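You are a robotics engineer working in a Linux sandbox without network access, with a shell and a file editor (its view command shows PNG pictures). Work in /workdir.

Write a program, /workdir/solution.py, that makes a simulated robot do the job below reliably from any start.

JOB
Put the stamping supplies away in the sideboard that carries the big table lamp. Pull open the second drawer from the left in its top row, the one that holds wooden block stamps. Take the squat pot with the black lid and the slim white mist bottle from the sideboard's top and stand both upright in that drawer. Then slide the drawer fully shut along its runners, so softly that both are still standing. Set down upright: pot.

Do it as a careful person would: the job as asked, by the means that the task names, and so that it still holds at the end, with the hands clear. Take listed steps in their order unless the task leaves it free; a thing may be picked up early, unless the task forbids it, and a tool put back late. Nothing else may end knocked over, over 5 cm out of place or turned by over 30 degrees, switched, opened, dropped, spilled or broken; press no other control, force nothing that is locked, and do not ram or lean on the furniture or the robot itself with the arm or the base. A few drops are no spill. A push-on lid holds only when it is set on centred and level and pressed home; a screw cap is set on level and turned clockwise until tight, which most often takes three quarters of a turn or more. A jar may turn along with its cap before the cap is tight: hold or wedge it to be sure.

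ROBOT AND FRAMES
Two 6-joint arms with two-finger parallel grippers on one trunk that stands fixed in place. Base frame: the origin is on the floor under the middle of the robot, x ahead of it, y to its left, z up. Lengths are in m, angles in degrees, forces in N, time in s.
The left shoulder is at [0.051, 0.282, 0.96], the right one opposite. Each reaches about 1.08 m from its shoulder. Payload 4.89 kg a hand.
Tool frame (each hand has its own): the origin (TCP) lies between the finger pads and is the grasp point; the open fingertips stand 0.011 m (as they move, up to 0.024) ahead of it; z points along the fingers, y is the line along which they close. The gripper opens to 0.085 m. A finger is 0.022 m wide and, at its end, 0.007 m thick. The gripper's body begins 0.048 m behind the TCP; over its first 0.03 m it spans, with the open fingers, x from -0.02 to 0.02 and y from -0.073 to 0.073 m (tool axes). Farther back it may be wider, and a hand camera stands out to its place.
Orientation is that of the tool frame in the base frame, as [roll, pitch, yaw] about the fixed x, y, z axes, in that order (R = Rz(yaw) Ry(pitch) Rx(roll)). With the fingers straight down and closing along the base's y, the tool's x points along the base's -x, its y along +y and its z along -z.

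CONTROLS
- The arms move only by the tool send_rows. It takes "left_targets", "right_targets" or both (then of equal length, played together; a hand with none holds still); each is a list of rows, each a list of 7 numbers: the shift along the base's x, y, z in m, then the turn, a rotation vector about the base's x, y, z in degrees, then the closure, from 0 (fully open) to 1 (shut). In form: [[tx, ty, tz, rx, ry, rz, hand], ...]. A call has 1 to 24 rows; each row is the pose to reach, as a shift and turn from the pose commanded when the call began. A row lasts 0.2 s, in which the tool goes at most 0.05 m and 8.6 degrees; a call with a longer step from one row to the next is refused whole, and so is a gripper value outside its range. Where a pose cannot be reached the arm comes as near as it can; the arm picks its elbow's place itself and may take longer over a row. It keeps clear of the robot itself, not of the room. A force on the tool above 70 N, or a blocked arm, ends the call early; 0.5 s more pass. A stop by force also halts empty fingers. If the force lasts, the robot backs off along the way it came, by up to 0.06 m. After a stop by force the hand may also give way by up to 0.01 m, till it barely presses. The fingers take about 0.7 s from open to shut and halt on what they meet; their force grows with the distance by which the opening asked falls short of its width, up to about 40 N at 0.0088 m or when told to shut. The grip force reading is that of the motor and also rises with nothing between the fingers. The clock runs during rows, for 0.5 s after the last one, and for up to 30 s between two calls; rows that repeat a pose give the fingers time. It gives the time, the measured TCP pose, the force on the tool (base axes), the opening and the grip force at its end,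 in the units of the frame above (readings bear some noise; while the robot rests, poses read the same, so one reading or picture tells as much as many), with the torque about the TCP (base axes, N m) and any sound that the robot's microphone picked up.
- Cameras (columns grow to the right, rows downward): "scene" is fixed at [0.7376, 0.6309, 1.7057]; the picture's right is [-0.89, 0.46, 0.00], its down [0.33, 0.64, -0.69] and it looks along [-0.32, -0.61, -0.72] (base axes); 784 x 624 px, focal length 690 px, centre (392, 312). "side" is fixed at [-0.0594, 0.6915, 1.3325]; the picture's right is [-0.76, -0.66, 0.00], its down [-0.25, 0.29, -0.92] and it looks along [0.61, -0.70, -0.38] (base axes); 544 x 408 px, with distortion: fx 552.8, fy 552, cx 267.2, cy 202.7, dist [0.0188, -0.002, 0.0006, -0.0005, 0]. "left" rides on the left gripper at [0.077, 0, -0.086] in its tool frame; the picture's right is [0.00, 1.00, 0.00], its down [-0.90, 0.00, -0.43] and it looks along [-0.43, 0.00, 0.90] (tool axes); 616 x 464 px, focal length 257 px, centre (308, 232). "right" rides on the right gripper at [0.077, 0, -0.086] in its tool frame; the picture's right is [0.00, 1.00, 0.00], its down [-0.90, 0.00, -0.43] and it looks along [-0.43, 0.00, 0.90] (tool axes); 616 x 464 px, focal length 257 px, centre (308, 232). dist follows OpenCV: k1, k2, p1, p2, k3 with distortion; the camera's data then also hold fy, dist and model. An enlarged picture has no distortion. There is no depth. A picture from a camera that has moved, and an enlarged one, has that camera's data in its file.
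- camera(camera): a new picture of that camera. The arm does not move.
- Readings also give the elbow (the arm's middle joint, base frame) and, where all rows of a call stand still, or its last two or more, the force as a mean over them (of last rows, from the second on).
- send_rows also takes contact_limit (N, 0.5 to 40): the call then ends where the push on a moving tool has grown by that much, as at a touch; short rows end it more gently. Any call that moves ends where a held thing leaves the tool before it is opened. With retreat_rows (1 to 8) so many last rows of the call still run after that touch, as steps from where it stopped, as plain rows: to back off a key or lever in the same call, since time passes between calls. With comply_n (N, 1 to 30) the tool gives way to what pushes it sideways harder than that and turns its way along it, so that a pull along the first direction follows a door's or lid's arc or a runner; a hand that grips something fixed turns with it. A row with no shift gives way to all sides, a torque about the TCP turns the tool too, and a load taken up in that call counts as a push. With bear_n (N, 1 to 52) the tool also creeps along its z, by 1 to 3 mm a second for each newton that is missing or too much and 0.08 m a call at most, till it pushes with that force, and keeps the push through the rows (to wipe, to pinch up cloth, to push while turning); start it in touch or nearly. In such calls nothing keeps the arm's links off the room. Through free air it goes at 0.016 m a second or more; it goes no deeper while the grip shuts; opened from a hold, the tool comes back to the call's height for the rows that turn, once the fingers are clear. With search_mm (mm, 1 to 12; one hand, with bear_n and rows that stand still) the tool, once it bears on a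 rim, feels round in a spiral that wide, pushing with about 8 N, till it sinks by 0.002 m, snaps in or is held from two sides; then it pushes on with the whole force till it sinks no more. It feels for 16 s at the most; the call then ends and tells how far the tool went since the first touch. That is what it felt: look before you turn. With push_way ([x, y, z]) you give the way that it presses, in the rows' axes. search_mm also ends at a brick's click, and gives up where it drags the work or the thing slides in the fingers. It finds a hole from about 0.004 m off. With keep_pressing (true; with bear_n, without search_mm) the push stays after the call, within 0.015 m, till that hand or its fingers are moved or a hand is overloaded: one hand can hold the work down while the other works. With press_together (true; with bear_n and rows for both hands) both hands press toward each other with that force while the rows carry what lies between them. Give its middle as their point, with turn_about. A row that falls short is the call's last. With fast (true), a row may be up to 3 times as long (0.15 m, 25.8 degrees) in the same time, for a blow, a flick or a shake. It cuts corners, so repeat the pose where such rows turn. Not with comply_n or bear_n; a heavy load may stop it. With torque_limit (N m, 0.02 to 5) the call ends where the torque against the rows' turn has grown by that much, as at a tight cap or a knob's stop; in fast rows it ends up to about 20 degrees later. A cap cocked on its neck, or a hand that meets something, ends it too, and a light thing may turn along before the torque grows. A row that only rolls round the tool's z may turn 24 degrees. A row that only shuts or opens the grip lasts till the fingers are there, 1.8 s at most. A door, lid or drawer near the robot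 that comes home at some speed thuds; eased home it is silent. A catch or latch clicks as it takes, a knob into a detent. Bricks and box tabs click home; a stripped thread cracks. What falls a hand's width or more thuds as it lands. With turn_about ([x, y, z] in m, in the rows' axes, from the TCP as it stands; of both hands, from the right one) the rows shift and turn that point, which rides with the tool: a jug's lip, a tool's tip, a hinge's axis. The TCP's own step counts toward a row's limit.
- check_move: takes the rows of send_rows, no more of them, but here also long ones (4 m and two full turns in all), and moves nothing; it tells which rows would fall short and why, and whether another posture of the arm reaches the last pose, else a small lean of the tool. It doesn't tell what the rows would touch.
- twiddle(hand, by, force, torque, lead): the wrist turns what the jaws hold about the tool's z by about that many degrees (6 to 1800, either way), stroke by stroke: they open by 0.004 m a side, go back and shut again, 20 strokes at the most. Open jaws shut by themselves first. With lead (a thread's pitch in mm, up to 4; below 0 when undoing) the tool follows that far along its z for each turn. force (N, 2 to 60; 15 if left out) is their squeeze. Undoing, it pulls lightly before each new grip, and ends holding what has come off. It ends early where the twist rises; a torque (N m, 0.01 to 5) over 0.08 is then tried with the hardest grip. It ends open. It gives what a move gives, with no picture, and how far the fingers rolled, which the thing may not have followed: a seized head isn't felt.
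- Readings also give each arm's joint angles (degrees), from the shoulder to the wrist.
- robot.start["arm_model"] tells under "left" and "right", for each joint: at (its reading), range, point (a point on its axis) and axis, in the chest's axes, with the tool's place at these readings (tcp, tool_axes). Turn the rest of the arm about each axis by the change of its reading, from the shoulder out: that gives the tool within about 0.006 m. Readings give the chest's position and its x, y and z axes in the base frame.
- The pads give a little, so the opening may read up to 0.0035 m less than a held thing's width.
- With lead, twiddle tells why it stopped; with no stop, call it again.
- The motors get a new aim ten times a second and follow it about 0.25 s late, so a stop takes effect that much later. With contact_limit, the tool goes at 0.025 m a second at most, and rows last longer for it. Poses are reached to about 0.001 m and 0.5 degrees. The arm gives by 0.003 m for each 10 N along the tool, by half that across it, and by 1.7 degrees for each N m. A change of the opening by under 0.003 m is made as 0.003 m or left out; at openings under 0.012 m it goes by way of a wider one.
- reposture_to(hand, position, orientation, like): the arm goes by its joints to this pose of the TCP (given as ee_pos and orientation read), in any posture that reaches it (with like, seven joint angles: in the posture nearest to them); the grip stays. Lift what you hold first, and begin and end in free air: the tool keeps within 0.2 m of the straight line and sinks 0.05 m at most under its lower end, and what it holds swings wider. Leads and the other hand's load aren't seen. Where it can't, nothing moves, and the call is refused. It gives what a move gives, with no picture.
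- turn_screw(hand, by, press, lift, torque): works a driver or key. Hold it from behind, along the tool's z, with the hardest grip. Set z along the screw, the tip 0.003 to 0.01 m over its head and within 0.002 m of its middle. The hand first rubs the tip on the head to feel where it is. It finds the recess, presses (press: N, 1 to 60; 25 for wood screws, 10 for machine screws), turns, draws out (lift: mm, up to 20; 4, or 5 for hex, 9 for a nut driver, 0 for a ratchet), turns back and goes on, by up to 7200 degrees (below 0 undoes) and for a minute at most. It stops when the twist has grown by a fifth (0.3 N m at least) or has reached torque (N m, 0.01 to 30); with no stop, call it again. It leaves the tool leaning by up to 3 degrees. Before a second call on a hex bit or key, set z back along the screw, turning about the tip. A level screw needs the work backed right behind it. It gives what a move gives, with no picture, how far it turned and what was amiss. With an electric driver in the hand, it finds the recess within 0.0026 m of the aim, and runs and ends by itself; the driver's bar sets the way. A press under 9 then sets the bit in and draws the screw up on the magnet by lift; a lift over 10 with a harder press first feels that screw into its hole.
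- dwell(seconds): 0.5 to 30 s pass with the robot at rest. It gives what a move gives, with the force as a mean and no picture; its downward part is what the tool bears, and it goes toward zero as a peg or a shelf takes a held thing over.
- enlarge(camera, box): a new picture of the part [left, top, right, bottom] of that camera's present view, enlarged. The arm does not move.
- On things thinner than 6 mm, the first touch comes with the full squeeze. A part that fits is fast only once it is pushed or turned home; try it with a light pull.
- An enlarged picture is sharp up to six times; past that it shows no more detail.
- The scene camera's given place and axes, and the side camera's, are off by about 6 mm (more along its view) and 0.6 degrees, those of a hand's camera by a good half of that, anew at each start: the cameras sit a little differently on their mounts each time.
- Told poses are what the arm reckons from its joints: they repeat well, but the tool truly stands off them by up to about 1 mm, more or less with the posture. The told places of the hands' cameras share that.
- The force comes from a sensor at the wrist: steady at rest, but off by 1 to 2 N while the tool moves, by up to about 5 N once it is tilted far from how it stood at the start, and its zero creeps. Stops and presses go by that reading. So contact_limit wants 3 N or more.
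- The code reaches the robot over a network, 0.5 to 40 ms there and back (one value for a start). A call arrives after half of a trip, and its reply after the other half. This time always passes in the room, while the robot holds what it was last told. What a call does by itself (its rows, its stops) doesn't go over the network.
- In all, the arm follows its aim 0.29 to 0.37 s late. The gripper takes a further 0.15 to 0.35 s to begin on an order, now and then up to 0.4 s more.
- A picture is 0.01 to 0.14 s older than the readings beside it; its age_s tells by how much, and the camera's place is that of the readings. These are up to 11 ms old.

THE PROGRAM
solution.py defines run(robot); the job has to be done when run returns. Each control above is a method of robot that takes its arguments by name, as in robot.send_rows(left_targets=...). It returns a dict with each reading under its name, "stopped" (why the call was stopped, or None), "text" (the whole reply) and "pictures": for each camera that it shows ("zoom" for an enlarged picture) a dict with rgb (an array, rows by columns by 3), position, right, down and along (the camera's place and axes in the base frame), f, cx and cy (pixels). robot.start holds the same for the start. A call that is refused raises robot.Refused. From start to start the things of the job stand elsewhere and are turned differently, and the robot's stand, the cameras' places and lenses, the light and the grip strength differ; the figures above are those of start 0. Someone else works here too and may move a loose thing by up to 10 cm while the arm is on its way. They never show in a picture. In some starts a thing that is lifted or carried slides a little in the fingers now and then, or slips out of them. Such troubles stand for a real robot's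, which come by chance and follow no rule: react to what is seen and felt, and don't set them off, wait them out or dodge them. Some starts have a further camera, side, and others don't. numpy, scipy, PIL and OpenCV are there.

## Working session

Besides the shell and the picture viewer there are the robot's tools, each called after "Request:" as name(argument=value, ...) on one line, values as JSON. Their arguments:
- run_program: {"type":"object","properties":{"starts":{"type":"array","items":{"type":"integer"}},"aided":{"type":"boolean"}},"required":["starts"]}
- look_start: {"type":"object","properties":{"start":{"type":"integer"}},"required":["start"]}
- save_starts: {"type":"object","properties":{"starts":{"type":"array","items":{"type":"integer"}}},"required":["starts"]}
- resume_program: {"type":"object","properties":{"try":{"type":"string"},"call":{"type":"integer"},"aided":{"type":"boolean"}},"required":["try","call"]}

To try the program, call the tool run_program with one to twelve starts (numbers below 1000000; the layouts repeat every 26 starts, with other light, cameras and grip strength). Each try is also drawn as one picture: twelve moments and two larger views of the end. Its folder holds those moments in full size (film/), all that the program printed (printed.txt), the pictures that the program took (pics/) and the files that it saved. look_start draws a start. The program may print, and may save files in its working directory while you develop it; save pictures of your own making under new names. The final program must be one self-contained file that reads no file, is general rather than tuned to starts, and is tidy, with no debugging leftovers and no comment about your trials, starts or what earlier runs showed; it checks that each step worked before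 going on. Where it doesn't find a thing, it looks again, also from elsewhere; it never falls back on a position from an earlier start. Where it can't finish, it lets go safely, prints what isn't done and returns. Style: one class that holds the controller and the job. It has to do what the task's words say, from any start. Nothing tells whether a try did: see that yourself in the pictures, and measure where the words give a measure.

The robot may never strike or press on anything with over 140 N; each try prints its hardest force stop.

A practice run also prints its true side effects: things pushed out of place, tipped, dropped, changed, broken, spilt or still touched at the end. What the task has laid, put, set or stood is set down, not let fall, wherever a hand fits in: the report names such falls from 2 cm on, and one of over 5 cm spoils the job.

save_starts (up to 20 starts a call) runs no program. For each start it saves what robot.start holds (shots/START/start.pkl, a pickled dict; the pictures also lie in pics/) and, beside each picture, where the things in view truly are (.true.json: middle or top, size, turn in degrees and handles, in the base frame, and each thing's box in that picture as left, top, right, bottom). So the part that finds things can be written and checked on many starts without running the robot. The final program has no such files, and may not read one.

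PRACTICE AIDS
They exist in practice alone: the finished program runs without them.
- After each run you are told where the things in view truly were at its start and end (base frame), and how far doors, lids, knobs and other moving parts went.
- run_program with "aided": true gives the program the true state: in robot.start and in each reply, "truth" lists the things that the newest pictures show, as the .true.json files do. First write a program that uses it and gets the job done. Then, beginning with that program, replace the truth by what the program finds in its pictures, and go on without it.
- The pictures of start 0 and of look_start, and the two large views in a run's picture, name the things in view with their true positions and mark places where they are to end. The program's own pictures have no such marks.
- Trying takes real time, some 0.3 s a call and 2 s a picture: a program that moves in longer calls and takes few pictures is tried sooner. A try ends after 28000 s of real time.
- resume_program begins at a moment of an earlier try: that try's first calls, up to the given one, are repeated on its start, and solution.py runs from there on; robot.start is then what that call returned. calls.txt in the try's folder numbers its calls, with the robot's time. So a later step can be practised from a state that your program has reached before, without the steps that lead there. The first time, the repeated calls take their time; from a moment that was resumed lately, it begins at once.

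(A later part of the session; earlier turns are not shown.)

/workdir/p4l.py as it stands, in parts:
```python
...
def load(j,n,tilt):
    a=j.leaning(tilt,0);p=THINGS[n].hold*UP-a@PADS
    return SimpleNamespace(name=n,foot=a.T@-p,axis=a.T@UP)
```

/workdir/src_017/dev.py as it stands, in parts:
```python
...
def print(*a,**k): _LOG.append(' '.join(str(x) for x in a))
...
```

View /workdir/v/a.png

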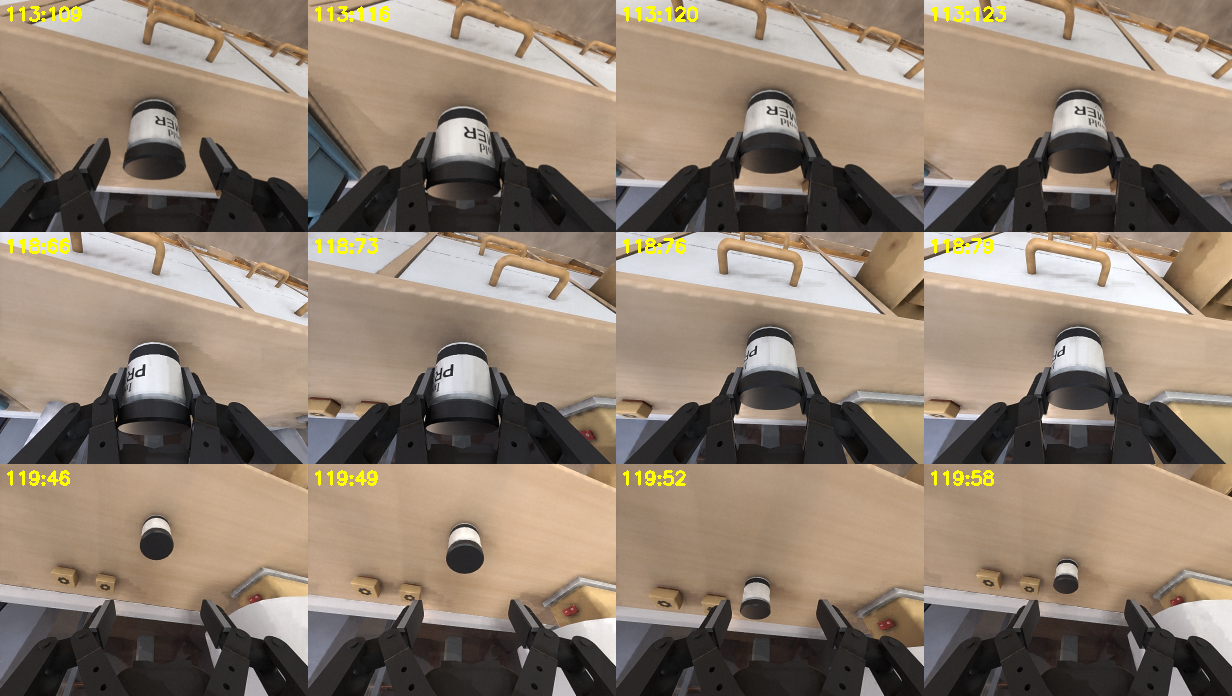

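Request:
run_program(starts=[130,133,134,135,138,140,142,147,151,153,154,155])

```text
start 130: the program ran to its end; ended at 185 s after 157 calls; force stops 0; side effects: none; picture: runs/026_start130/film.png
truly, at the start (base frame, m): lamp sideboard second upper drawer middle [0.76, 0.282, 0.813], slid to 0.0 (shut 0.0, open 0.26); primer pot middle [0.667, -0.353, 0.984], turned -145.0 degrees; ink mist bottle middle [0.728, -0.453, 1.017], turned -138.0 degrees; table lamp middle [0.84, 0.255, 1.162], turned -90.0 degrees
truly, at the end (base frame, m): lamp sideboard second upper drawer middle [0.76, 0.282, 0.813], slid to 0.0 (shut 0.0, open 0.26); primer pot middle [0.745, 0.383, 0.797], turned -55.0 degrees; ink mist bottle middle [0.746, 0.309, 0.83], turned -47.0 degrees; table lamp switch middle [0.839, 0.13, 1.01], turned to -12.0 degrees (shut -12.0, open 12.0); table lamp middle [0.84, 0.255, 1.162], turned -90.0 degrees; lamp sideboard third upper drawer middle [0.76, -0.08, 0.813], slid to 0.0 (shut 0.0, open 0.26); table lamp cord middle [0.82, 0.448, 0.964]; lamp sideboard second lower drawer middle [0.76, 0.282, 0.635], slid to 0.0 (shut 0.0, open 0.26)
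truly, parts that move: lamp sideboard second upper drawer slides from 0 (shut) to 260 (open) mm: 0 at the start, 0 to 240.6 on the way, 0 at the end; lamp sideboard second lower drawer slides from 0 (shut) to 260 (open) mm: 0 at the start, 0 to 0 on the way, 0 at the end; lamp sideboard third upper drawer slides from 0 (shut) to 260 (open) mm: 0 at the start, 0 to 0 on the way, 0 at the end; lamp sideboard first upper drawer slides from 0 (shut) to 260 (open) mm: 0 at the start, 0 to 0 on the way, 0 at the end; table lamp switch turns from -12 (shut) to 12 (open) degrees: -12 at the start, -12 to -12 on the way, -12 at the end; digit 1 key slides from 0 (shut) to 9 (open) mm: -0 at the start, -0 to -0 on the way, -0 at the end; letter q key slides from 0 (shut) to 9 (open) mm: -0 at the start, -0 to -0 on the way, -0 at the end; letter a key slides from 0 (shut) to 9 (open) mm: -0 at the start, -0 to -0 on the way, -0 at the end
The pot and the bottle stand in the drawer, and it is shut.

start 133: the program ran to its end; ended at 180 s after 157 calls; force stops 0; side effects: none; picture: runs/026_start133/film.png
truly, at the start (base frame, m): lamp sideboard second upper drawer middle [0.66, 0.282, 0.813], slid to 0.0 (shut 0.0, open 0.26); primer pot middle [0.588, -0.439, 0.984], turned -39.0 degrees; ink mist bottle middle [0.704, -0.368, 1.017], turned -59.0 degrees; table lamp middle [0.74, 0.255, 1.162], turned -90.0 degrees; table lamp switch middle [0.739, 0.129, 1.01], turned to -12.0 degrees (shut -12.0, open 12.0); table lamp cord middle [0.72, 0.447, 0.964]; lamp sideboard third upper drawer middle [0.66, -0.081, 0.813], slid to 0.0 (shut 0.0, open 0.26); flower block stamp middle [0.83, -0.373, 0.964], turned -90.0 degrees
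truly, at the end (base frame, m): lamp sideboard second upper drawer middle [0.66, 0.282, 0.813], slid to 0.0 (shut 0.0, open 0.26); primer pot middle [0.645, 0.307, 0.797], turned 55.0 degrees; ink mist bottle middle [0.655, 0.382, 0.83], turned 16.0 degrees; table lamp switch middle [0.739, 0.129, 1.01], turned to -12.0 degrees (shut -12.0, open 12.0); table lamp middle [0.74, 0.255, 1.162], turned -90.0 degrees; lamp sideboard third upper drawer middle [0.66, -0.081, 0.813], slid to 0.0 (shut 0.0, open 0.26); table lamp cord middle [0.72, 0.447, 0.964]; lamp sideboard second lower drawer middle [0.66, 0.282, 0.635], slid to 0.0 (shut 0.0, open 0.26)
truly, parts that move: lamp sideboard second upper drawer slides from 0 (shut) to 260 (open) mm: 0 at the start, 0 to 239.3 on the way, 0 at the end; table lamp switch turns from -12 (shut) to 12 (open) degrees: -12 at the start, -12 to -12 on the way, -12 at the end; lamp sideboard third upper drawer slides from 0 (shut) to 260 (open) mm: 0 at the start, 0 to 0 on the way, 0 at the end; lamp sideboard second lower drawer slides from 0 (shut) to 260 (open) mm: 0 at the start, 0 to 0 on the way, 0 at the end; lamp sideboard first upper drawer slides from 0 (shut) to 260 (open) mm: 0 at the start, 0 to 0 on the way, 0 at the end; digit 1 key slides from 0 (shut) to 9 (open) mm: -0 at the start, -0 to -0 on the way, -0 at the end; letter q key slides from 0 (shut) to 9 (open) mm: -0 at the start, -0 to -0 on the way, -0 at the end; letter a key slides from 0 (shut) to 9 (open) mm: -0 at the start, -0 to -0 on the way, -0 at the end
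The pot and the bottle stand in the drawer, and it is shut.

start 134: the program ran to its end; ended at 191 s after 157 calls; force stops 0; side effects: none; picture: runs/026_start134/film.png
truly, at the start (base frame, m): lamp sideboard second upper drawer middle [0.66, 0.282, 0.813], slid to 0.0 (shut 0.0, open 0.26); primer pot middle [0.634, -0.462, 0.984], turned -95.0 degrees; ink mist bottle middle [0.707, -0.274, 1.017], turned -76.0 degrees; table lamp middle [0.74, 0.255, 1.162], turned -90.0 degrees; table lamp cord middle [0.72, 0.448, 0.964]
truly, at the end (base frame, m): lamp sideboard second upper drawer middle [0.66, 0.282, 0.813], slid to 0.0 (shut 0.0, open 0.26); primer pot middle [0.644, 0.307, 0.797], turned -5.0 degrees; ink mist bottle middle [0.654, 0.382, 0.83], turned -2.0 degrees; table lamp switch middle [0.739, 0.13, 1.01], turned to -12.0 degrees (shut -12.0, open 12.0); table lamp middle [0.74, 0.255, 1.162], turned -90.0 degrees; lamp sideboard third upper drawer middle [0.66, -0.08, 0.813], slid to 0.0 (shut 0.0, open 0.26); table lamp cord middle [0.72, 0.448, 0.964]; lamp sideboard second lower drawer middle [0.66, 0.282, 0.635], slid to 0.0 (shut 0.0, open 0.26)
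truly, parts that move: lamp sideboard second upper drawer slides from 0 (shut) to 260 (open) mm: 0 at the start, 0 to 239.7 on the way, 0 at the end; lamp sideboard second lower drawer slides from 0 (shut) to 260 (open) mm: 0 at the start, 0 to 0 on the way, 0 at the end; lamp sideboard third upper drawer slides from 0 (shut) to 260 (open) mm: 0 at the start, 0 to 0 on the way, 0 at the end; lamp sideboard first upper drawer slides from 0 (shut) to 260 (open) mm: 0 at the start, 0 to 0 on the way, 0 at the end; table lamp switch turns from -12 (shut) to 12 (open) degrees: -12 at the start, -12 to -12 on the way, -12 at the end; digit 1 key slides from 0 (shut) to 9 (open) mm: -0 at the start, -0 to -0 on the way, -0 at the end; letter q key slides from 0 (shut) to 9 (open) mm: -0 at the start, -0 to -0 on the way, -0 at the end; letter a key slides from 0 (shut) to 9 (open) mm: -0 at the start, -0 to -0 on the way, -0 at the end
The pot and the bottle stand in the drawer, and it is shut.

start 135: the program ran to its end; ended at 191 s after 161 calls; force stops 0; side effects: none; picture: runs/026_start135/film.png
truly, at the start (base frame, m): lamp sideboard second upper drawer middle [0.76, 0.282, 0.813], slid to 0.0 (shut 0.0, open 0.26); primer pot middle [0.792, -0.205, 0.984], turned 86.0 degrees; ink mist bottle middle [0.924, -0.493, 1.017], turned 141.0 degrees; table lamp middle [0.84, 0.255, 1.162], turned -90.0 degrees; table lamp switch middle [0.839, 0.129, 1.01], turned to -12.0 degrees (shut -12.0, open 12.0); table lamp cord middle [0.82, 0.447, 0.964]
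truly, at the end (base frame, m): lamp sideboard second upper drawer middle [0.76, 0.282, 0.813], slid to 0.0 (shut 0.0, open 0.26); primer pot middle [0.743, 0.383, 0.797], turned 177.0 degrees; ink mist bottle middle [0.743, 0.308, 0.83], turned -128.0 degrees; table lamp switch middle [0.839, 0.129, 1.01], turned to -12.0 degrees (shut -12.0, open 12.0); table lamp middle [0.84, 0.255, 1.162], turned -90.0 degrees; lamp sideboard third upper drawer middle [0.76, -0.081, 0.813], slid to 0.0 (shut 0.0, open 0.26); table lamp cord middle [0.82, 0.447, 0.964]; lamp sideboard second lower drawer middle [0.76, 0.282, 0.635], slid to 0.0 (shut 0.0, open 0.26)
truly, parts that move: lamp sideboard second upper drawer slides from 0 (shut) to 260 (open) mm: 0 at the start, 0 to 240.5 on the way, 0 at the end; table lamp switch turns from -12 (shut) to 12 (open) degrees: -12 at the start, -12 to -12 on the way, -12 at the end; lamp sideboard second lower drawer slides from 0 (shut) to 260 (open) mm: 0 at the start, 0 to 0 on the way, 0 at the end; lamp sideboard third upper drawer slides from 0 (shut) to 260 (open) mm: 0 at the start, 0 to 0 on the way, 0 at the end; lamp sideboard first upper drawer slides from 0 (shut) to 260 (open) mm: 0 at the start, 0 to 0 on the way, 0 at the end; digit 1 key slides from 0 (shut) to 9 (open) mm: -0 at the start, -0 to -0 on the way, -0 at the end; letter q key slides from 0 (shut) to 9 (open) mm: -0 at the start, -0 to -0 on the way, -0 at the end; letter a key slides from 0 (shut) to 9 (open) mm: -0 at the start, -0 to -0 on the way, -0 at the end
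The pot and the bottle stand in the drawer, and it is shut.

start 138: the program ran to its end; ended at 185 s after 161 calls; force stops 0; side effects: none; picture: runs/026_start138/film.png
truly, at the start (base frame, m): lamp sideboard second upper drawer middle [0.71, 0.282, 0.813], slid to 0.0 (shut 0.0, open 0.26); primer pot middle [0.893, -0.334, 0.984], turned 120.0 degrees; ink mist bottle middle [0.744, -0.421, 1.017], turned 38.0 degrees; table lamp middle [0.79, 0.255, 1.162], turned -90.0 degrees; table lamp cord middle [0.77, 0.448, 0.964]; table lamp plug middle [0.83, 0.5, 0.985], turned -90.0 degrees; clay ornament middle [0.76, 0.65, 1.036], turned -90.0 degrees; lamp sideboard third upper drawer middle [0.71, -0.08, 0.813], slid to 0.0 (shut 0.0, open 0.26)
truly, at the end (base frame, m): lamp sideboard second upper drawer middle [0.71, 0.282, 0.813], slid to 0.0 (shut 0.0, open 0.26); primer pot middle [0.692, 0.308, 0.797], turned -149.0 degrees; ink mist bottle middle [0.692, 0.383, 0.83], turned 127.0 degrees; table lamp switch middle [0.789, 0.13, 1.01], turned to -12.0 degrees (shut -12.0, open 12.0); table lamp middle [0.79, 0.255, 1.162], turned -90.0 degrees; lamp sideboard third upper drawer middle [0.71, -0.08, 0.813], slid to 0.0 (shut 0.0, open 0.26); table lamp cord middle [0.77, 0.448, 0.964]; lamp sideboard second lower drawer middle [0.71, 0.282, 0.635], slid to 0.0 (shut 0.0, open 0.26)
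truly, parts that move: lamp sideboard second upper drawer slides from 0 (shut) to 260 (open) mm: 0 at the start, 0 to 240.9 on the way, 0 at the end; lamp sideboard third upper drawer slides from 0 (shut) to 260 (open) mm: 0 at the start, 0 to 0 on the way, 0 at the end; lamp sideboard second lower drawer slides from 0 (shut) to 260 (open) mm: 0 at the start, 0 to 0 on the way, 0 at the end; lamp sideboard first upper drawer slides from 0 (shut) to 260 (open) mm: 0 at the start, 0 to 0 on the way, 0 at the end; table lamp switch turns from -12 (shut) to 12 (open) degrees: -12 at the start, -12 to -12 on the way, -12 at the end; digit 1 key slides from 0 (shut) to 9 (open) mm: -0 at the start, -0 to -0 on the way, -0 at the end; letter q key slides from 0 (shut) to 9 (open) mm: -0 at the start, -0 to -0 on the way, -0 at the end; letter a key slides from 0 (shut) to 9 (open) mm: -0 at the start, -0 to -0 on the way, -0 at the end
The pot and the bottle stand in the drawer, and it is shut.

start 140: the program ran to its end; ended at 177 s after 151 calls; force stops 0; side effects: none; picture: runs/026_start140/film.png
truly, at the start (base frame, m): lamp sideboard second upper drawer middle [0.71, 0.332, 0.813], slid to 0.0 (shut 0.0, open 0.26); primer pot middle [0.799, -0.245, 0.984], turned 158.0 degrees; ink mist bottle middle [0.724, -0.124, 1.017], turned -94.0 degrees; table lamp middle [0.79, 0.305, 1.162], turned -90.0 degrees
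truly, at the end (base frame, m): lamp sideboard second upper drawer middle [0.71, 0.332, 0.813], slid to 0.0 (shut 0.0, open 0.26); primer pot middle [0.695, 0.36, 0.797], turned -112.0 degrees; ink mist bottle middle [0.695, 0.434, 0.83], turned -15.0 degrees; table lamp switch middle [0.789, 0.18, 1.01], turned to -12.0 degrees (shut -12.0, open 12.0); table lamp middle [0.79, 0.305, 1.162], turned -90.0 degrees; lamp sideboard third upper drawer middle [0.71, -0.03, 0.813], slid to 0.0 (shut 0.0, open 0.26); table lamp cord middle [0.77, 0.498, 0.964]; lamp sideboard second lower drawer middle [0.71, 0.332, 0.635], slid to 0.0 (shut 0.0, open 0.26)
truly, parts that move: lamp sideboard second upper drawer slides from 0 (shut) to 260 (open) mm: 0 at the start, 0 to 239.7 on the way, 0 at the end; table lamp switch turns from -12 (shut) to 12 (open) degrees: -12 at the start, -12 to -12 on the way, -12 at the end; lamp sideboard second lower drawer slides from 0 (shut) to 260 (open) mm: 0 at the start, 0 to 0 on the way, 0 at the end; lamp sideboard third upper drawer slides from 0 (shut) to 260 (open) mm: 0 at the start, 0 to 0 on the way, 0 at the end; lamp sideboard first upper drawer slides from 0 (shut) to 260 (open) mm: 0 at the start, 0 to 0 on the way, 0 at the end; digit 1 key slides from 0 (shut) to 9 (open) mm: -0 at the start, -0 to -0 on the way, -0 at the end; letter q key slides from 0 (shut) to 9 (open) mm: -0 at the start, -0 to -0 on the way, -0 at the end; letter a key slides from 0 (shut) to 9 (open) mm: -0 at the start, -0 to -0 on the way, -0 at the end
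The pot and the bottle stand in the drawer, and it is shut.

start 142: the program ran to its end; ended at 192 s after 159 calls; force stops 0; side effects: none; picture: runs/026_start142/film.png
truly, at the start (base frame, m): lamp sideboard second upper drawer middle [0.66, 0.232, 0.813], slid to 0.0 (shut 0.0, open 0.26); primer pot middle [0.585, -0.409, 0.984], turned 75.0 degrees; ink mist bottle middle [0.872, -0.403, 1.017], turned -101.0 degrees; table lamp middle [0.74, 0.205, 1.162], turned -90.0 degrees; table lamp cord middle [0.72, 0.398, 0.964]; lamp sideboard third upper drawer middle [0.66, -0.13, 0.813], slid to 0.0 (shut 0.0, open 0.26); flower block stamp middle [0.83, -0.149, 0.964], turned -90.0 degrees; clay ornament middle [0.71, 0.6, 1.036], turned -90.0 degrees; flower block stamp middle [0.83, -0.249, 0.964], turned -90.0 degrees
truly, at the end (base frame, m): lamp sideboard second upper drawer middle [0.66, 0.232, 0.813], slid to 0.0 (shut 0.0, open 0.26); primer pot middle [0.644, 0.333, 0.797], turned 159.0 degrees; ink mist bottle middle [0.644, 0.258, 0.83], turned -11.0 degrees; table lamp switch middle [0.739, 0.08, 1.01], turned to -12.0 degrees (shut -12.0, open 12.0); table lamp middle [0.74, 0.205, 1.162], turned -90.0 degrees; lamp sideboard third upper drawer middle [0.66, -0.13, 0.813], slid to 0.0 (shut 0.0, open 0.26); table lamp cord middle [0.72, 0.398, 0.964]; lamp sideboard second lower drawer middle [0.66, 0.232, 0.635], slid to 0.0 (shut 0.0, open 0.26)
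truly, parts that move: lamp sideboard second upper drawer slides from 0 (shut) to 260 (open) mm: 0 at the start, 0 to 239.9 on the way, 0 at the end; lamp sideboard third upper drawer slides from 0 (shut) to 260 (open) mm: 0 at the start, 0 to 0 on the way, 0 at the end; lamp sideboard second lower drawer slides from 0 (shut) to 260 (open) mm: 0 at the start, 0 to 0 on the way, 0 at the end; lamp sideboard first upper drawer slides from 0 (shut) to 260 (open) mm: 0 at the start, 0 to 0 on the way, 0 at the end; table lamp switch turns from -12 (shut) to 12 (open) degrees: -12 at the start, -12 to -12 on the way, -12 at the end; digit 1 key slides from 0 (shut) to 9 (open) mm: -0 at the start, -0 to -0 on the way, -0 at the end; letter q key slides from 0 (shut) to 9 (open) mm: -0 at the start, -0 to -0 on the way, -0 at the end; letter a key slides from 0 (shut) to 9 (open) mm: -0 at the start, -0 to -0 on the way, -0 at the end
The pot and the bottle stand in the drawer, and it is shut.

start 147: the program ran to its end; ended at 210 s after 186 calls; force stops 0; side effects: none; picture: runs/026_start147/film.png
truly, at the start (base frame, m): lamp sideboard second upper drawer middle [0.71, 0.332, 0.813], slid to 0.0 (shut 0.0, open 0.26); primer pot middle [0.612, -0.193, 0.984], turned -94.0 degrees; ink mist bottle middle [0.784, -0.539, 1.017], turned -125.0 degrees; table lamp middle [0.79, 0.305, 1.162], turned -90.0 degrees
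truly, at the end (base frame, m): lamp sideboard second upper drawer middle [0.71, 0.332, 0.813], slid to 0.0 (shut 0.0, open 0.26); primer pot middle [0.695, 0.429, 0.797], turned -11.0 degrees; ink mist bottle middle [0.695, 0.354, 0.83], turned 4.0 degrees; table lamp switch middle [0.789, 0.18, 1.01], turned to -12.0 degrees (shut -12.0, open 12.0); table lamp middle [0.79, 0.305, 1.162], turned -90.0 degrees; lamp sideboard third upper drawer middle [0.71, -0.03, 0.813], slid to 0.0 (shut 0.0, open 0.26); table lamp cord middle [0.77, 0.498, 0.964]; lamp sideboard second lower drawer middle [0.71, 0.332, 0.635], slid to 0.0 (shut 0.0, open 0.26)
truly, parts that move: lamp sideboard second upper drawer slides from 0 (shut) to 260 (open) mm: 0 at the start, 0 to 240.4 on the way, 0 at the end; lamp sideboard second lower drawer slides from 0 (shut) to 260 (open) mm: 0 at the start, 0 to 0 on the way, 0 at the end; lamp sideboard third upper drawer slides from 0 (shut) to 260 (open) mm: 0 at the start, 0 to 0 on the way, 0 at the end; lamp sideboard first upper drawer slides from 0 (shut) to 260 (open) mm: 0 at the start, 0 to 0 on the way, 0 at the end; table lamp switch turns from -12 (shut) to 12 (open) degrees: -12 at the start, -12 to -12 on the way, -12 at the end; digit 1 key slides from 0 (shut) to 9 (open) mm: -0 at the start, -0 to -0 on the way, -0 at the end; letter q key slides from 0 (shut) to 9 (open) mm: -0 at the start, -0 to -0 on the way, -0 at the end; letter a key slides from 0 (shut) to 9 (open) mm: -0 at the start, -0 to -0 on the way, -0 at the end
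The pot and the bottle stand in the drawer, and it is shut.

start 151: the program ran to its end; ended at 289 s after 281 calls; force stops 0; side effects: none; picture: runs/026_start151/film.png
truly, at the start (base frame, m): lamp sideboard second upper drawer middle [0.71, 0.232, 0.813], slid to 0.0 (shut 0.0, open 0.26); primer pot middle [0.756, -0.33, 0.984], turned 122.0 degrees; ink mist bottle middle [0.778, -0.536, 1.017], turned -6.0 degrees; table lamp middle [0.79, 0.205, 1.162], turned -90.0 degrees; table lamp cord middle [0.77, 0.397, 0.964]
truly, at the end (base frame, m): lamp sideboard second upper drawer middle [0.71, 0.232, 0.813], slid to 0.0 (shut 0.0, open 0.26); primer pot middle [0.695, 0.33, 0.797], turned 160.0 degrees; ink mist bottle middle [0.696, 0.257, 0.83], turned 35.0 degrees; table lamp switch middle [0.789, 0.079, 1.01], turned to -12.0 degrees (shut -12.0, open 12.0); table lamp middle [0.79, 0.205, 1.162], turned -90.0 degrees; lamp sideboard third upper drawer middle [0.71, -0.131, 0.813], slid to 0.0 (shut 0.0, open 0.26); table lamp cord middle [0.77, 0.397, 0.964]; lamp sideboard second lower drawer middle [0.71, 0.232, 0.635], slid to 0.0 (shut 0.0, open 0.26)
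truly, parts that move: lamp sideboard second upper drawer slides from 0 (shut) to 260 (open) mm: 0 at the start, 0 to 239.3 on the way, 0 at the end; lamp sideboard second lower drawer slides from 0 (shut) to 260 (open) mm: 0 at the start, 0 to 0 on the way, 0 at the end; lamp sideboard third upper drawer slides from 0 (shut) to 260 (open) mm: 0 at the start, 0 to 0 on the way, 0 at the end; lamp sideboard first upper drawer slides from 0 (shut) to 260 (open) mm: 0 at the start, 0 to 0 on the way, 0 at the end; table lamp switch turns from -12 (shut) to 12 (open) degrees: -12 at the start, -12 to -12 on the way, -12 at the end; digit 1 key slides from 0 (shut) to 9 (open) mm: -0 at the start, -0 to -0 on the way, -0 at the end; letter q key slides from 0 (shut) to 9 (open) mm: -0 at the start, -0 to -0 on the way, -0 at the end; letter a key slides from 0 (shut) to 9 (open) mm: -0 at the start, -0 to -0 on the way, -0 at the end
The pot and the bottle stand in the drawer, and it is shut.

start 153: the program ran to its end; ended at 179 s after 154 calls; force stops 0; side effects: none; picture: runs/026_start153/film.png
truly, at the start (base frame, m): lamp sideboard second upper drawer middle [0.76, 0.282, 0.813], slid to 0.0 (shut 0.0, open 0.26); primer pot middle [0.708, -0.304, 0.984], turned -56.0 degrees; ink mist bottle middle [0.801, -0.296, 1.017], turned 146.0 degrees; table lamp middle [0.84, 0.255, 1.162], turned -90.0 degrees
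truly, at the end (base frame, m): lamp sideboard second upper drawer middle [0.76, 0.282, 0.813], slid to 0.0 (shut 0.0, open 0.26); primer pot middle [0.743, 0.383, 0.797], turned 34.0 degrees; ink mist bottle middle [0.743, 0.308, 0.83], turned -124.0 degrees; table lamp switch middle [0.839, 0.13, 1.01], turned to -12.0 degrees (shut -12.0, open 12.0); table lamp middle [0.84, 0.255, 1.162], turned -90.0 degrees; lamp sideboard third upper drawer middle [0.76, -0.08, 0.813], slid to 0.0 (shut 0.0, open 0.26); table lamp cord middle [0.82, 0.448, 0.964]; lamp sideboard second lower drawer middle [0.76, 0.282, 0.635], slid to 0.0 (shut 0.0, open 0.26)
truly, parts that move: lamp sideboard second upper drawer slides from 0 (shut) to 260 (open) mm: 0 at the start, 0 to 240 on the way, 0 at the end; table lamp switch turns from -12 (shut) to 12 (open) degrees: -12 at the start, -12 to -12 on the way, -12 at the end; lamp sideboard second lower drawer slides from 0 (shut) to 260 (open) mm: 0 at the start, 0 to 0 on the way, 0 at the end; lamp sideboard third upper drawer slides from 0 (shut) to 260 (open) mm: 0 at the start, 0 to 0 on the way, 0 at the end; lamp sideboard first upper drawer slides from 0 (shut) to 260 (open) mm: 0 at the start, 0 to 0 on the way, 0 at the end; digit 1 key slides from 0 (shut) to 9 (open) mm: -0 at the start, -0 to -0 on the way, -0 at the end; letter q key slides from 0 (shut) to 9 (open) mm: -0 at the start, -0 to -0 on the way, -0 at the end; letter a key slides from 0 (shut) to 9 (open) mm: -0 at the start, -0 to -0 on the way, -0 at the end
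The pot and the bottle stand in the drawer, and it is shut.

start 154: the program ran to its end; ended at 190 s after 159 calls; force stops 0; side effects: none; picture: runs/026_start154/film.png
truly, at the start (base frame, m): lamp sideboard second upper drawer middle [0.76, 0.282, 0.813], slid to 0.0 (shut 0.0, open 0.26); primer pot middle [0.673, -0.142, 0.984], turned -110.0 degrees; ink mist bottle middle [0.823, -0.129, 1.017], turned -101.0 degrees
truly, at the end (base frame, m): lamp sideboard second upper drawer middle [0.76, 0.282, 0.813], slid to 0.0 (shut 0.0, open 0.26); primer pot middle [0.744, 0.381, 0.797], turned -44.0 degrees; ink mist bottle middle [0.743, 0.305, 0.83], turned -45.0 degrees; table lamp switch middle [0.839, 0.129, 1.01], turned to -12.0 degrees (shut -12.0, open 12.0); table lamp middle [0.84, 0.255, 1.162], turned -90.0 degrees; lamp sideboard third upper drawer middle [0.76, -0.081, 0.813], slid to 0.0 (shut 0.0, open 0.26); table lamp cord middle [0.82, 0.447, 0.964]; lamp sideboard second lower drawer middle [0.76, 0.282, 0.635], slid to 0.0 (shut 0.0, open 0.26)
truly, parts that move: lamp sideboard second upper drawer slides from 0 (shut) to 260 (open) mm: 0 at the start, 0 to 239.7 on the way, 0 at the end; table lamp switch turns from -12 (shut) to 12 (open) degrees: -12 at the start, -12 to -12 on the way, -12 at the end; lamp sideboard second lower drawer slides from 0 (shut) to 260 (open) mm: 0 at the start, 0 to 0 on the way, 0 at the end; lamp sideboard third upper drawer slides from 0 (shut) to 260 (open) mm: 0 at the start, 0 to 0 on the way, 0 at the end; lamp sideboard first upper drawer slides from 0 (shut) to 260 (open) mm: 0 at the start, 0 to 0 on the way, 0 at the end; digit 1 key slides from 0 (shut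) to 9 (open) mm: -0 at the start, -0 to -0 on the way, -0 at the end; letter q key slides from 0 (shut) to 9 (open) mm: -0 at the start, -0 to -0 on the way, -0 at the end; letter a key slides from 0 (shut) to 9 (open) mm: -0 at the start, -0 to -0 on the way, -0 at the end
The pot and the bottle stand in the drawer, and it is shut.

start 155: the program ran to its end; ended at 188 s after 158 calls; force stops 0; side effects: none; picture: runs/026_start155/film.png
truly, at the start (base frame, m): lamp sideboard second upper drawer middle [0.71, 0.232, 0.813], slid to 0.0 (shut 0.0, open 0.26); primer pot middle [0.623, -0.463, 0.984], turned -101.0 degrees; ink mist bottle middle [0.716, -0.558, 1.017], turned -72.0 degrees; table lamp middle [0.79, 0.205, 1.162], turned -90.0 degrees
truly, at the end (base frame, m): lamp sideboard second upper drawer middle [0.71, 0.232, 0.813], slid to 0.0 (shut 0.0, open 0.26); primer pot middle [0.692, 0.333, 0.797], turned -10.0 degrees; ink mist bottle middle [0.692, 0.258, 0.83], turned 18.0 degrees; table lamp switch middle [0.789, 0.08, 1.01], turned to -12.0 degrees (shut -12.0, open 12.0); table lamp middle [0.79, 0.205, 1.162], turned -90.0 degrees; lamp sideboard third upper drawer middle [0.71, -0.13, 0.813], slid to 0.0 (shut 0.0, open 0.26); table lamp cord middle [0.77, 0.398, 0.964]; lamp sideboard second lower drawer middle [0.71, 0.232, 0.635], slid to 0.0 (shut 0.0, open 0.26)
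truly, parts that move: lamp sideboard second upper drawer slides from 0 (shut) to 260 (open) mm: 0 at the start, 0 to 240.4 on the way, 0 at the end; table lamp switch turns from -12 (shut) to 12 (open) degrees: -12 at the start, -12 to -12 on the way, -12 at the end; lamp sideboard second lower drawer slides from 0 (shut) to 260 (open) mm: 0 at the start, 0 to 0 on the way, 0 at the end; lamp sideboard third upper drawer slides from 0 (shut) to 260 (open) mm: 0 at the start, 0 to 0 on the way, 0 at the end; lamp sideboard first upper drawer slides from 0 (shut) to 260 (open) mm: 0 at the start, 0 to 0 on the way, 0 at the end; digit 1 key slides from 0 (shut) to 9 (open) mm: -0 at the start, -0 to -0 on the way, -0 at the end; letter q key slides from 0 (shut) to 9 (open) mm: -0 at the start, -0 to -0 on the way, -0 at the end; letter a key slides from 0 (shut) to 9 (open) mm: -0 at the start, -0 to -0 on the way, -0 at the end
The pot and the bottle stand in the drawer, and it is shut.
```

```bash
cd /workdir && python3 - <<'E'
import glob,json,cv2,numpy as np
ims=[]
for d in sorted(glob.glob('runs/026_*')):
    P=sorted(glob.glob(d+'/pics/*_right.json'));Z=[json.load(open(p))['position'][2] for p in P];N=[int(p.split('/')[-1][:3]) for p in P]
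    ups=[i for i in range(8,len(P)-2) if Z[i]>1.14 and 1.0<Z[i-1]<1.14]
    print(d[-3:],[N[i] for i in ups],end='; ')
    for i in ups:
        row=[]
        for k in (i-3,i-2,i-1,i):
            im=cv2.resize(cv2.imread(P[k][:-4]+'png')[100:,110:506],(220,200));cv2.putText(im,f'{d[-3:]}:{N[k]}',(4,18),0,.55,(0,255,255),2);row.append(im)
        ims.append(np.hstack(row))
cv2.imwrite('v/a.png',np.vstack(ims))
E
md5sum solution.py final_025.py
```

```text
130 []; 133 []; 134 []; 135 []; 138 []; 140 []; 142 []; 147 [140]; 151 [80, 100, 140, 235]; 153 []; 154 [58]; 155 []; 30144b96f9cdb5dc264c6ba79c78806c  solution.py
30144b96f9cdb5dc264c6ba79c78806c  final_025.py
```

View /workdir/v/a.png

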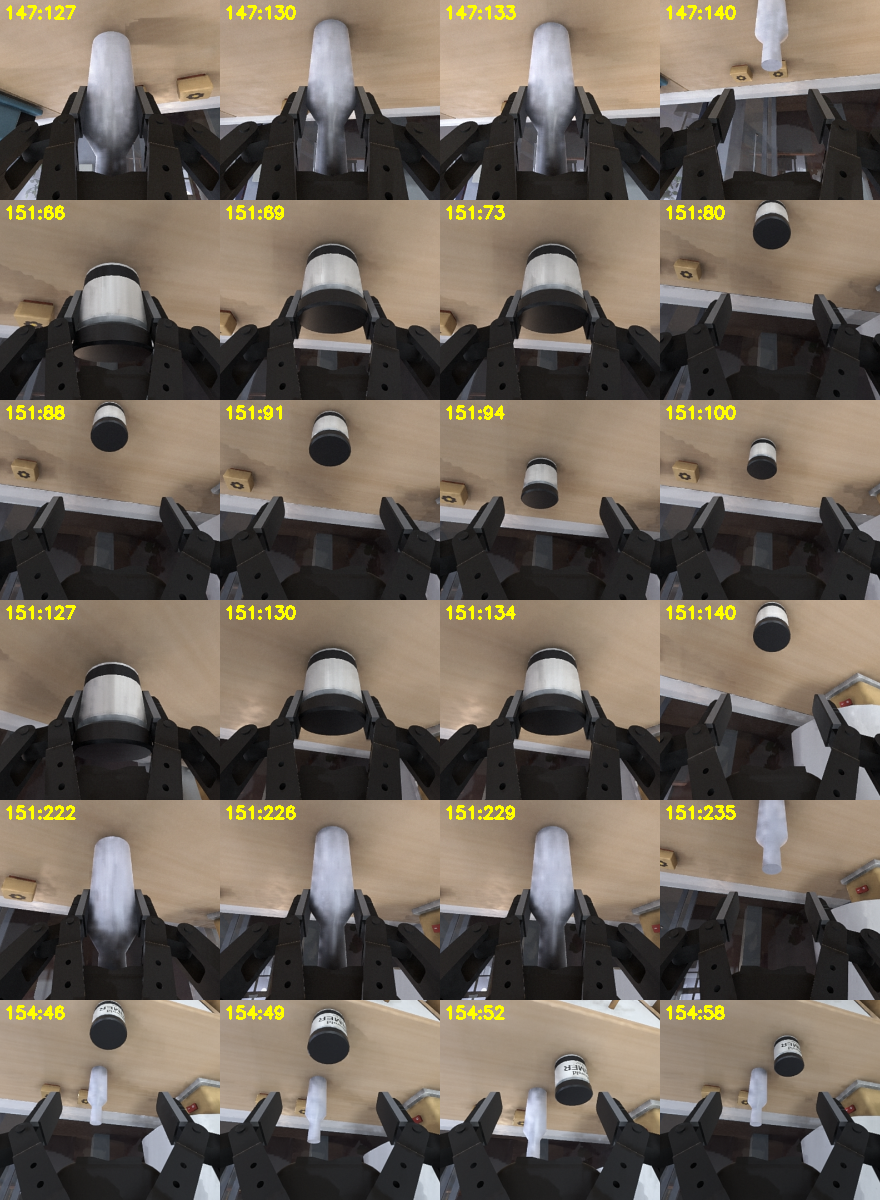

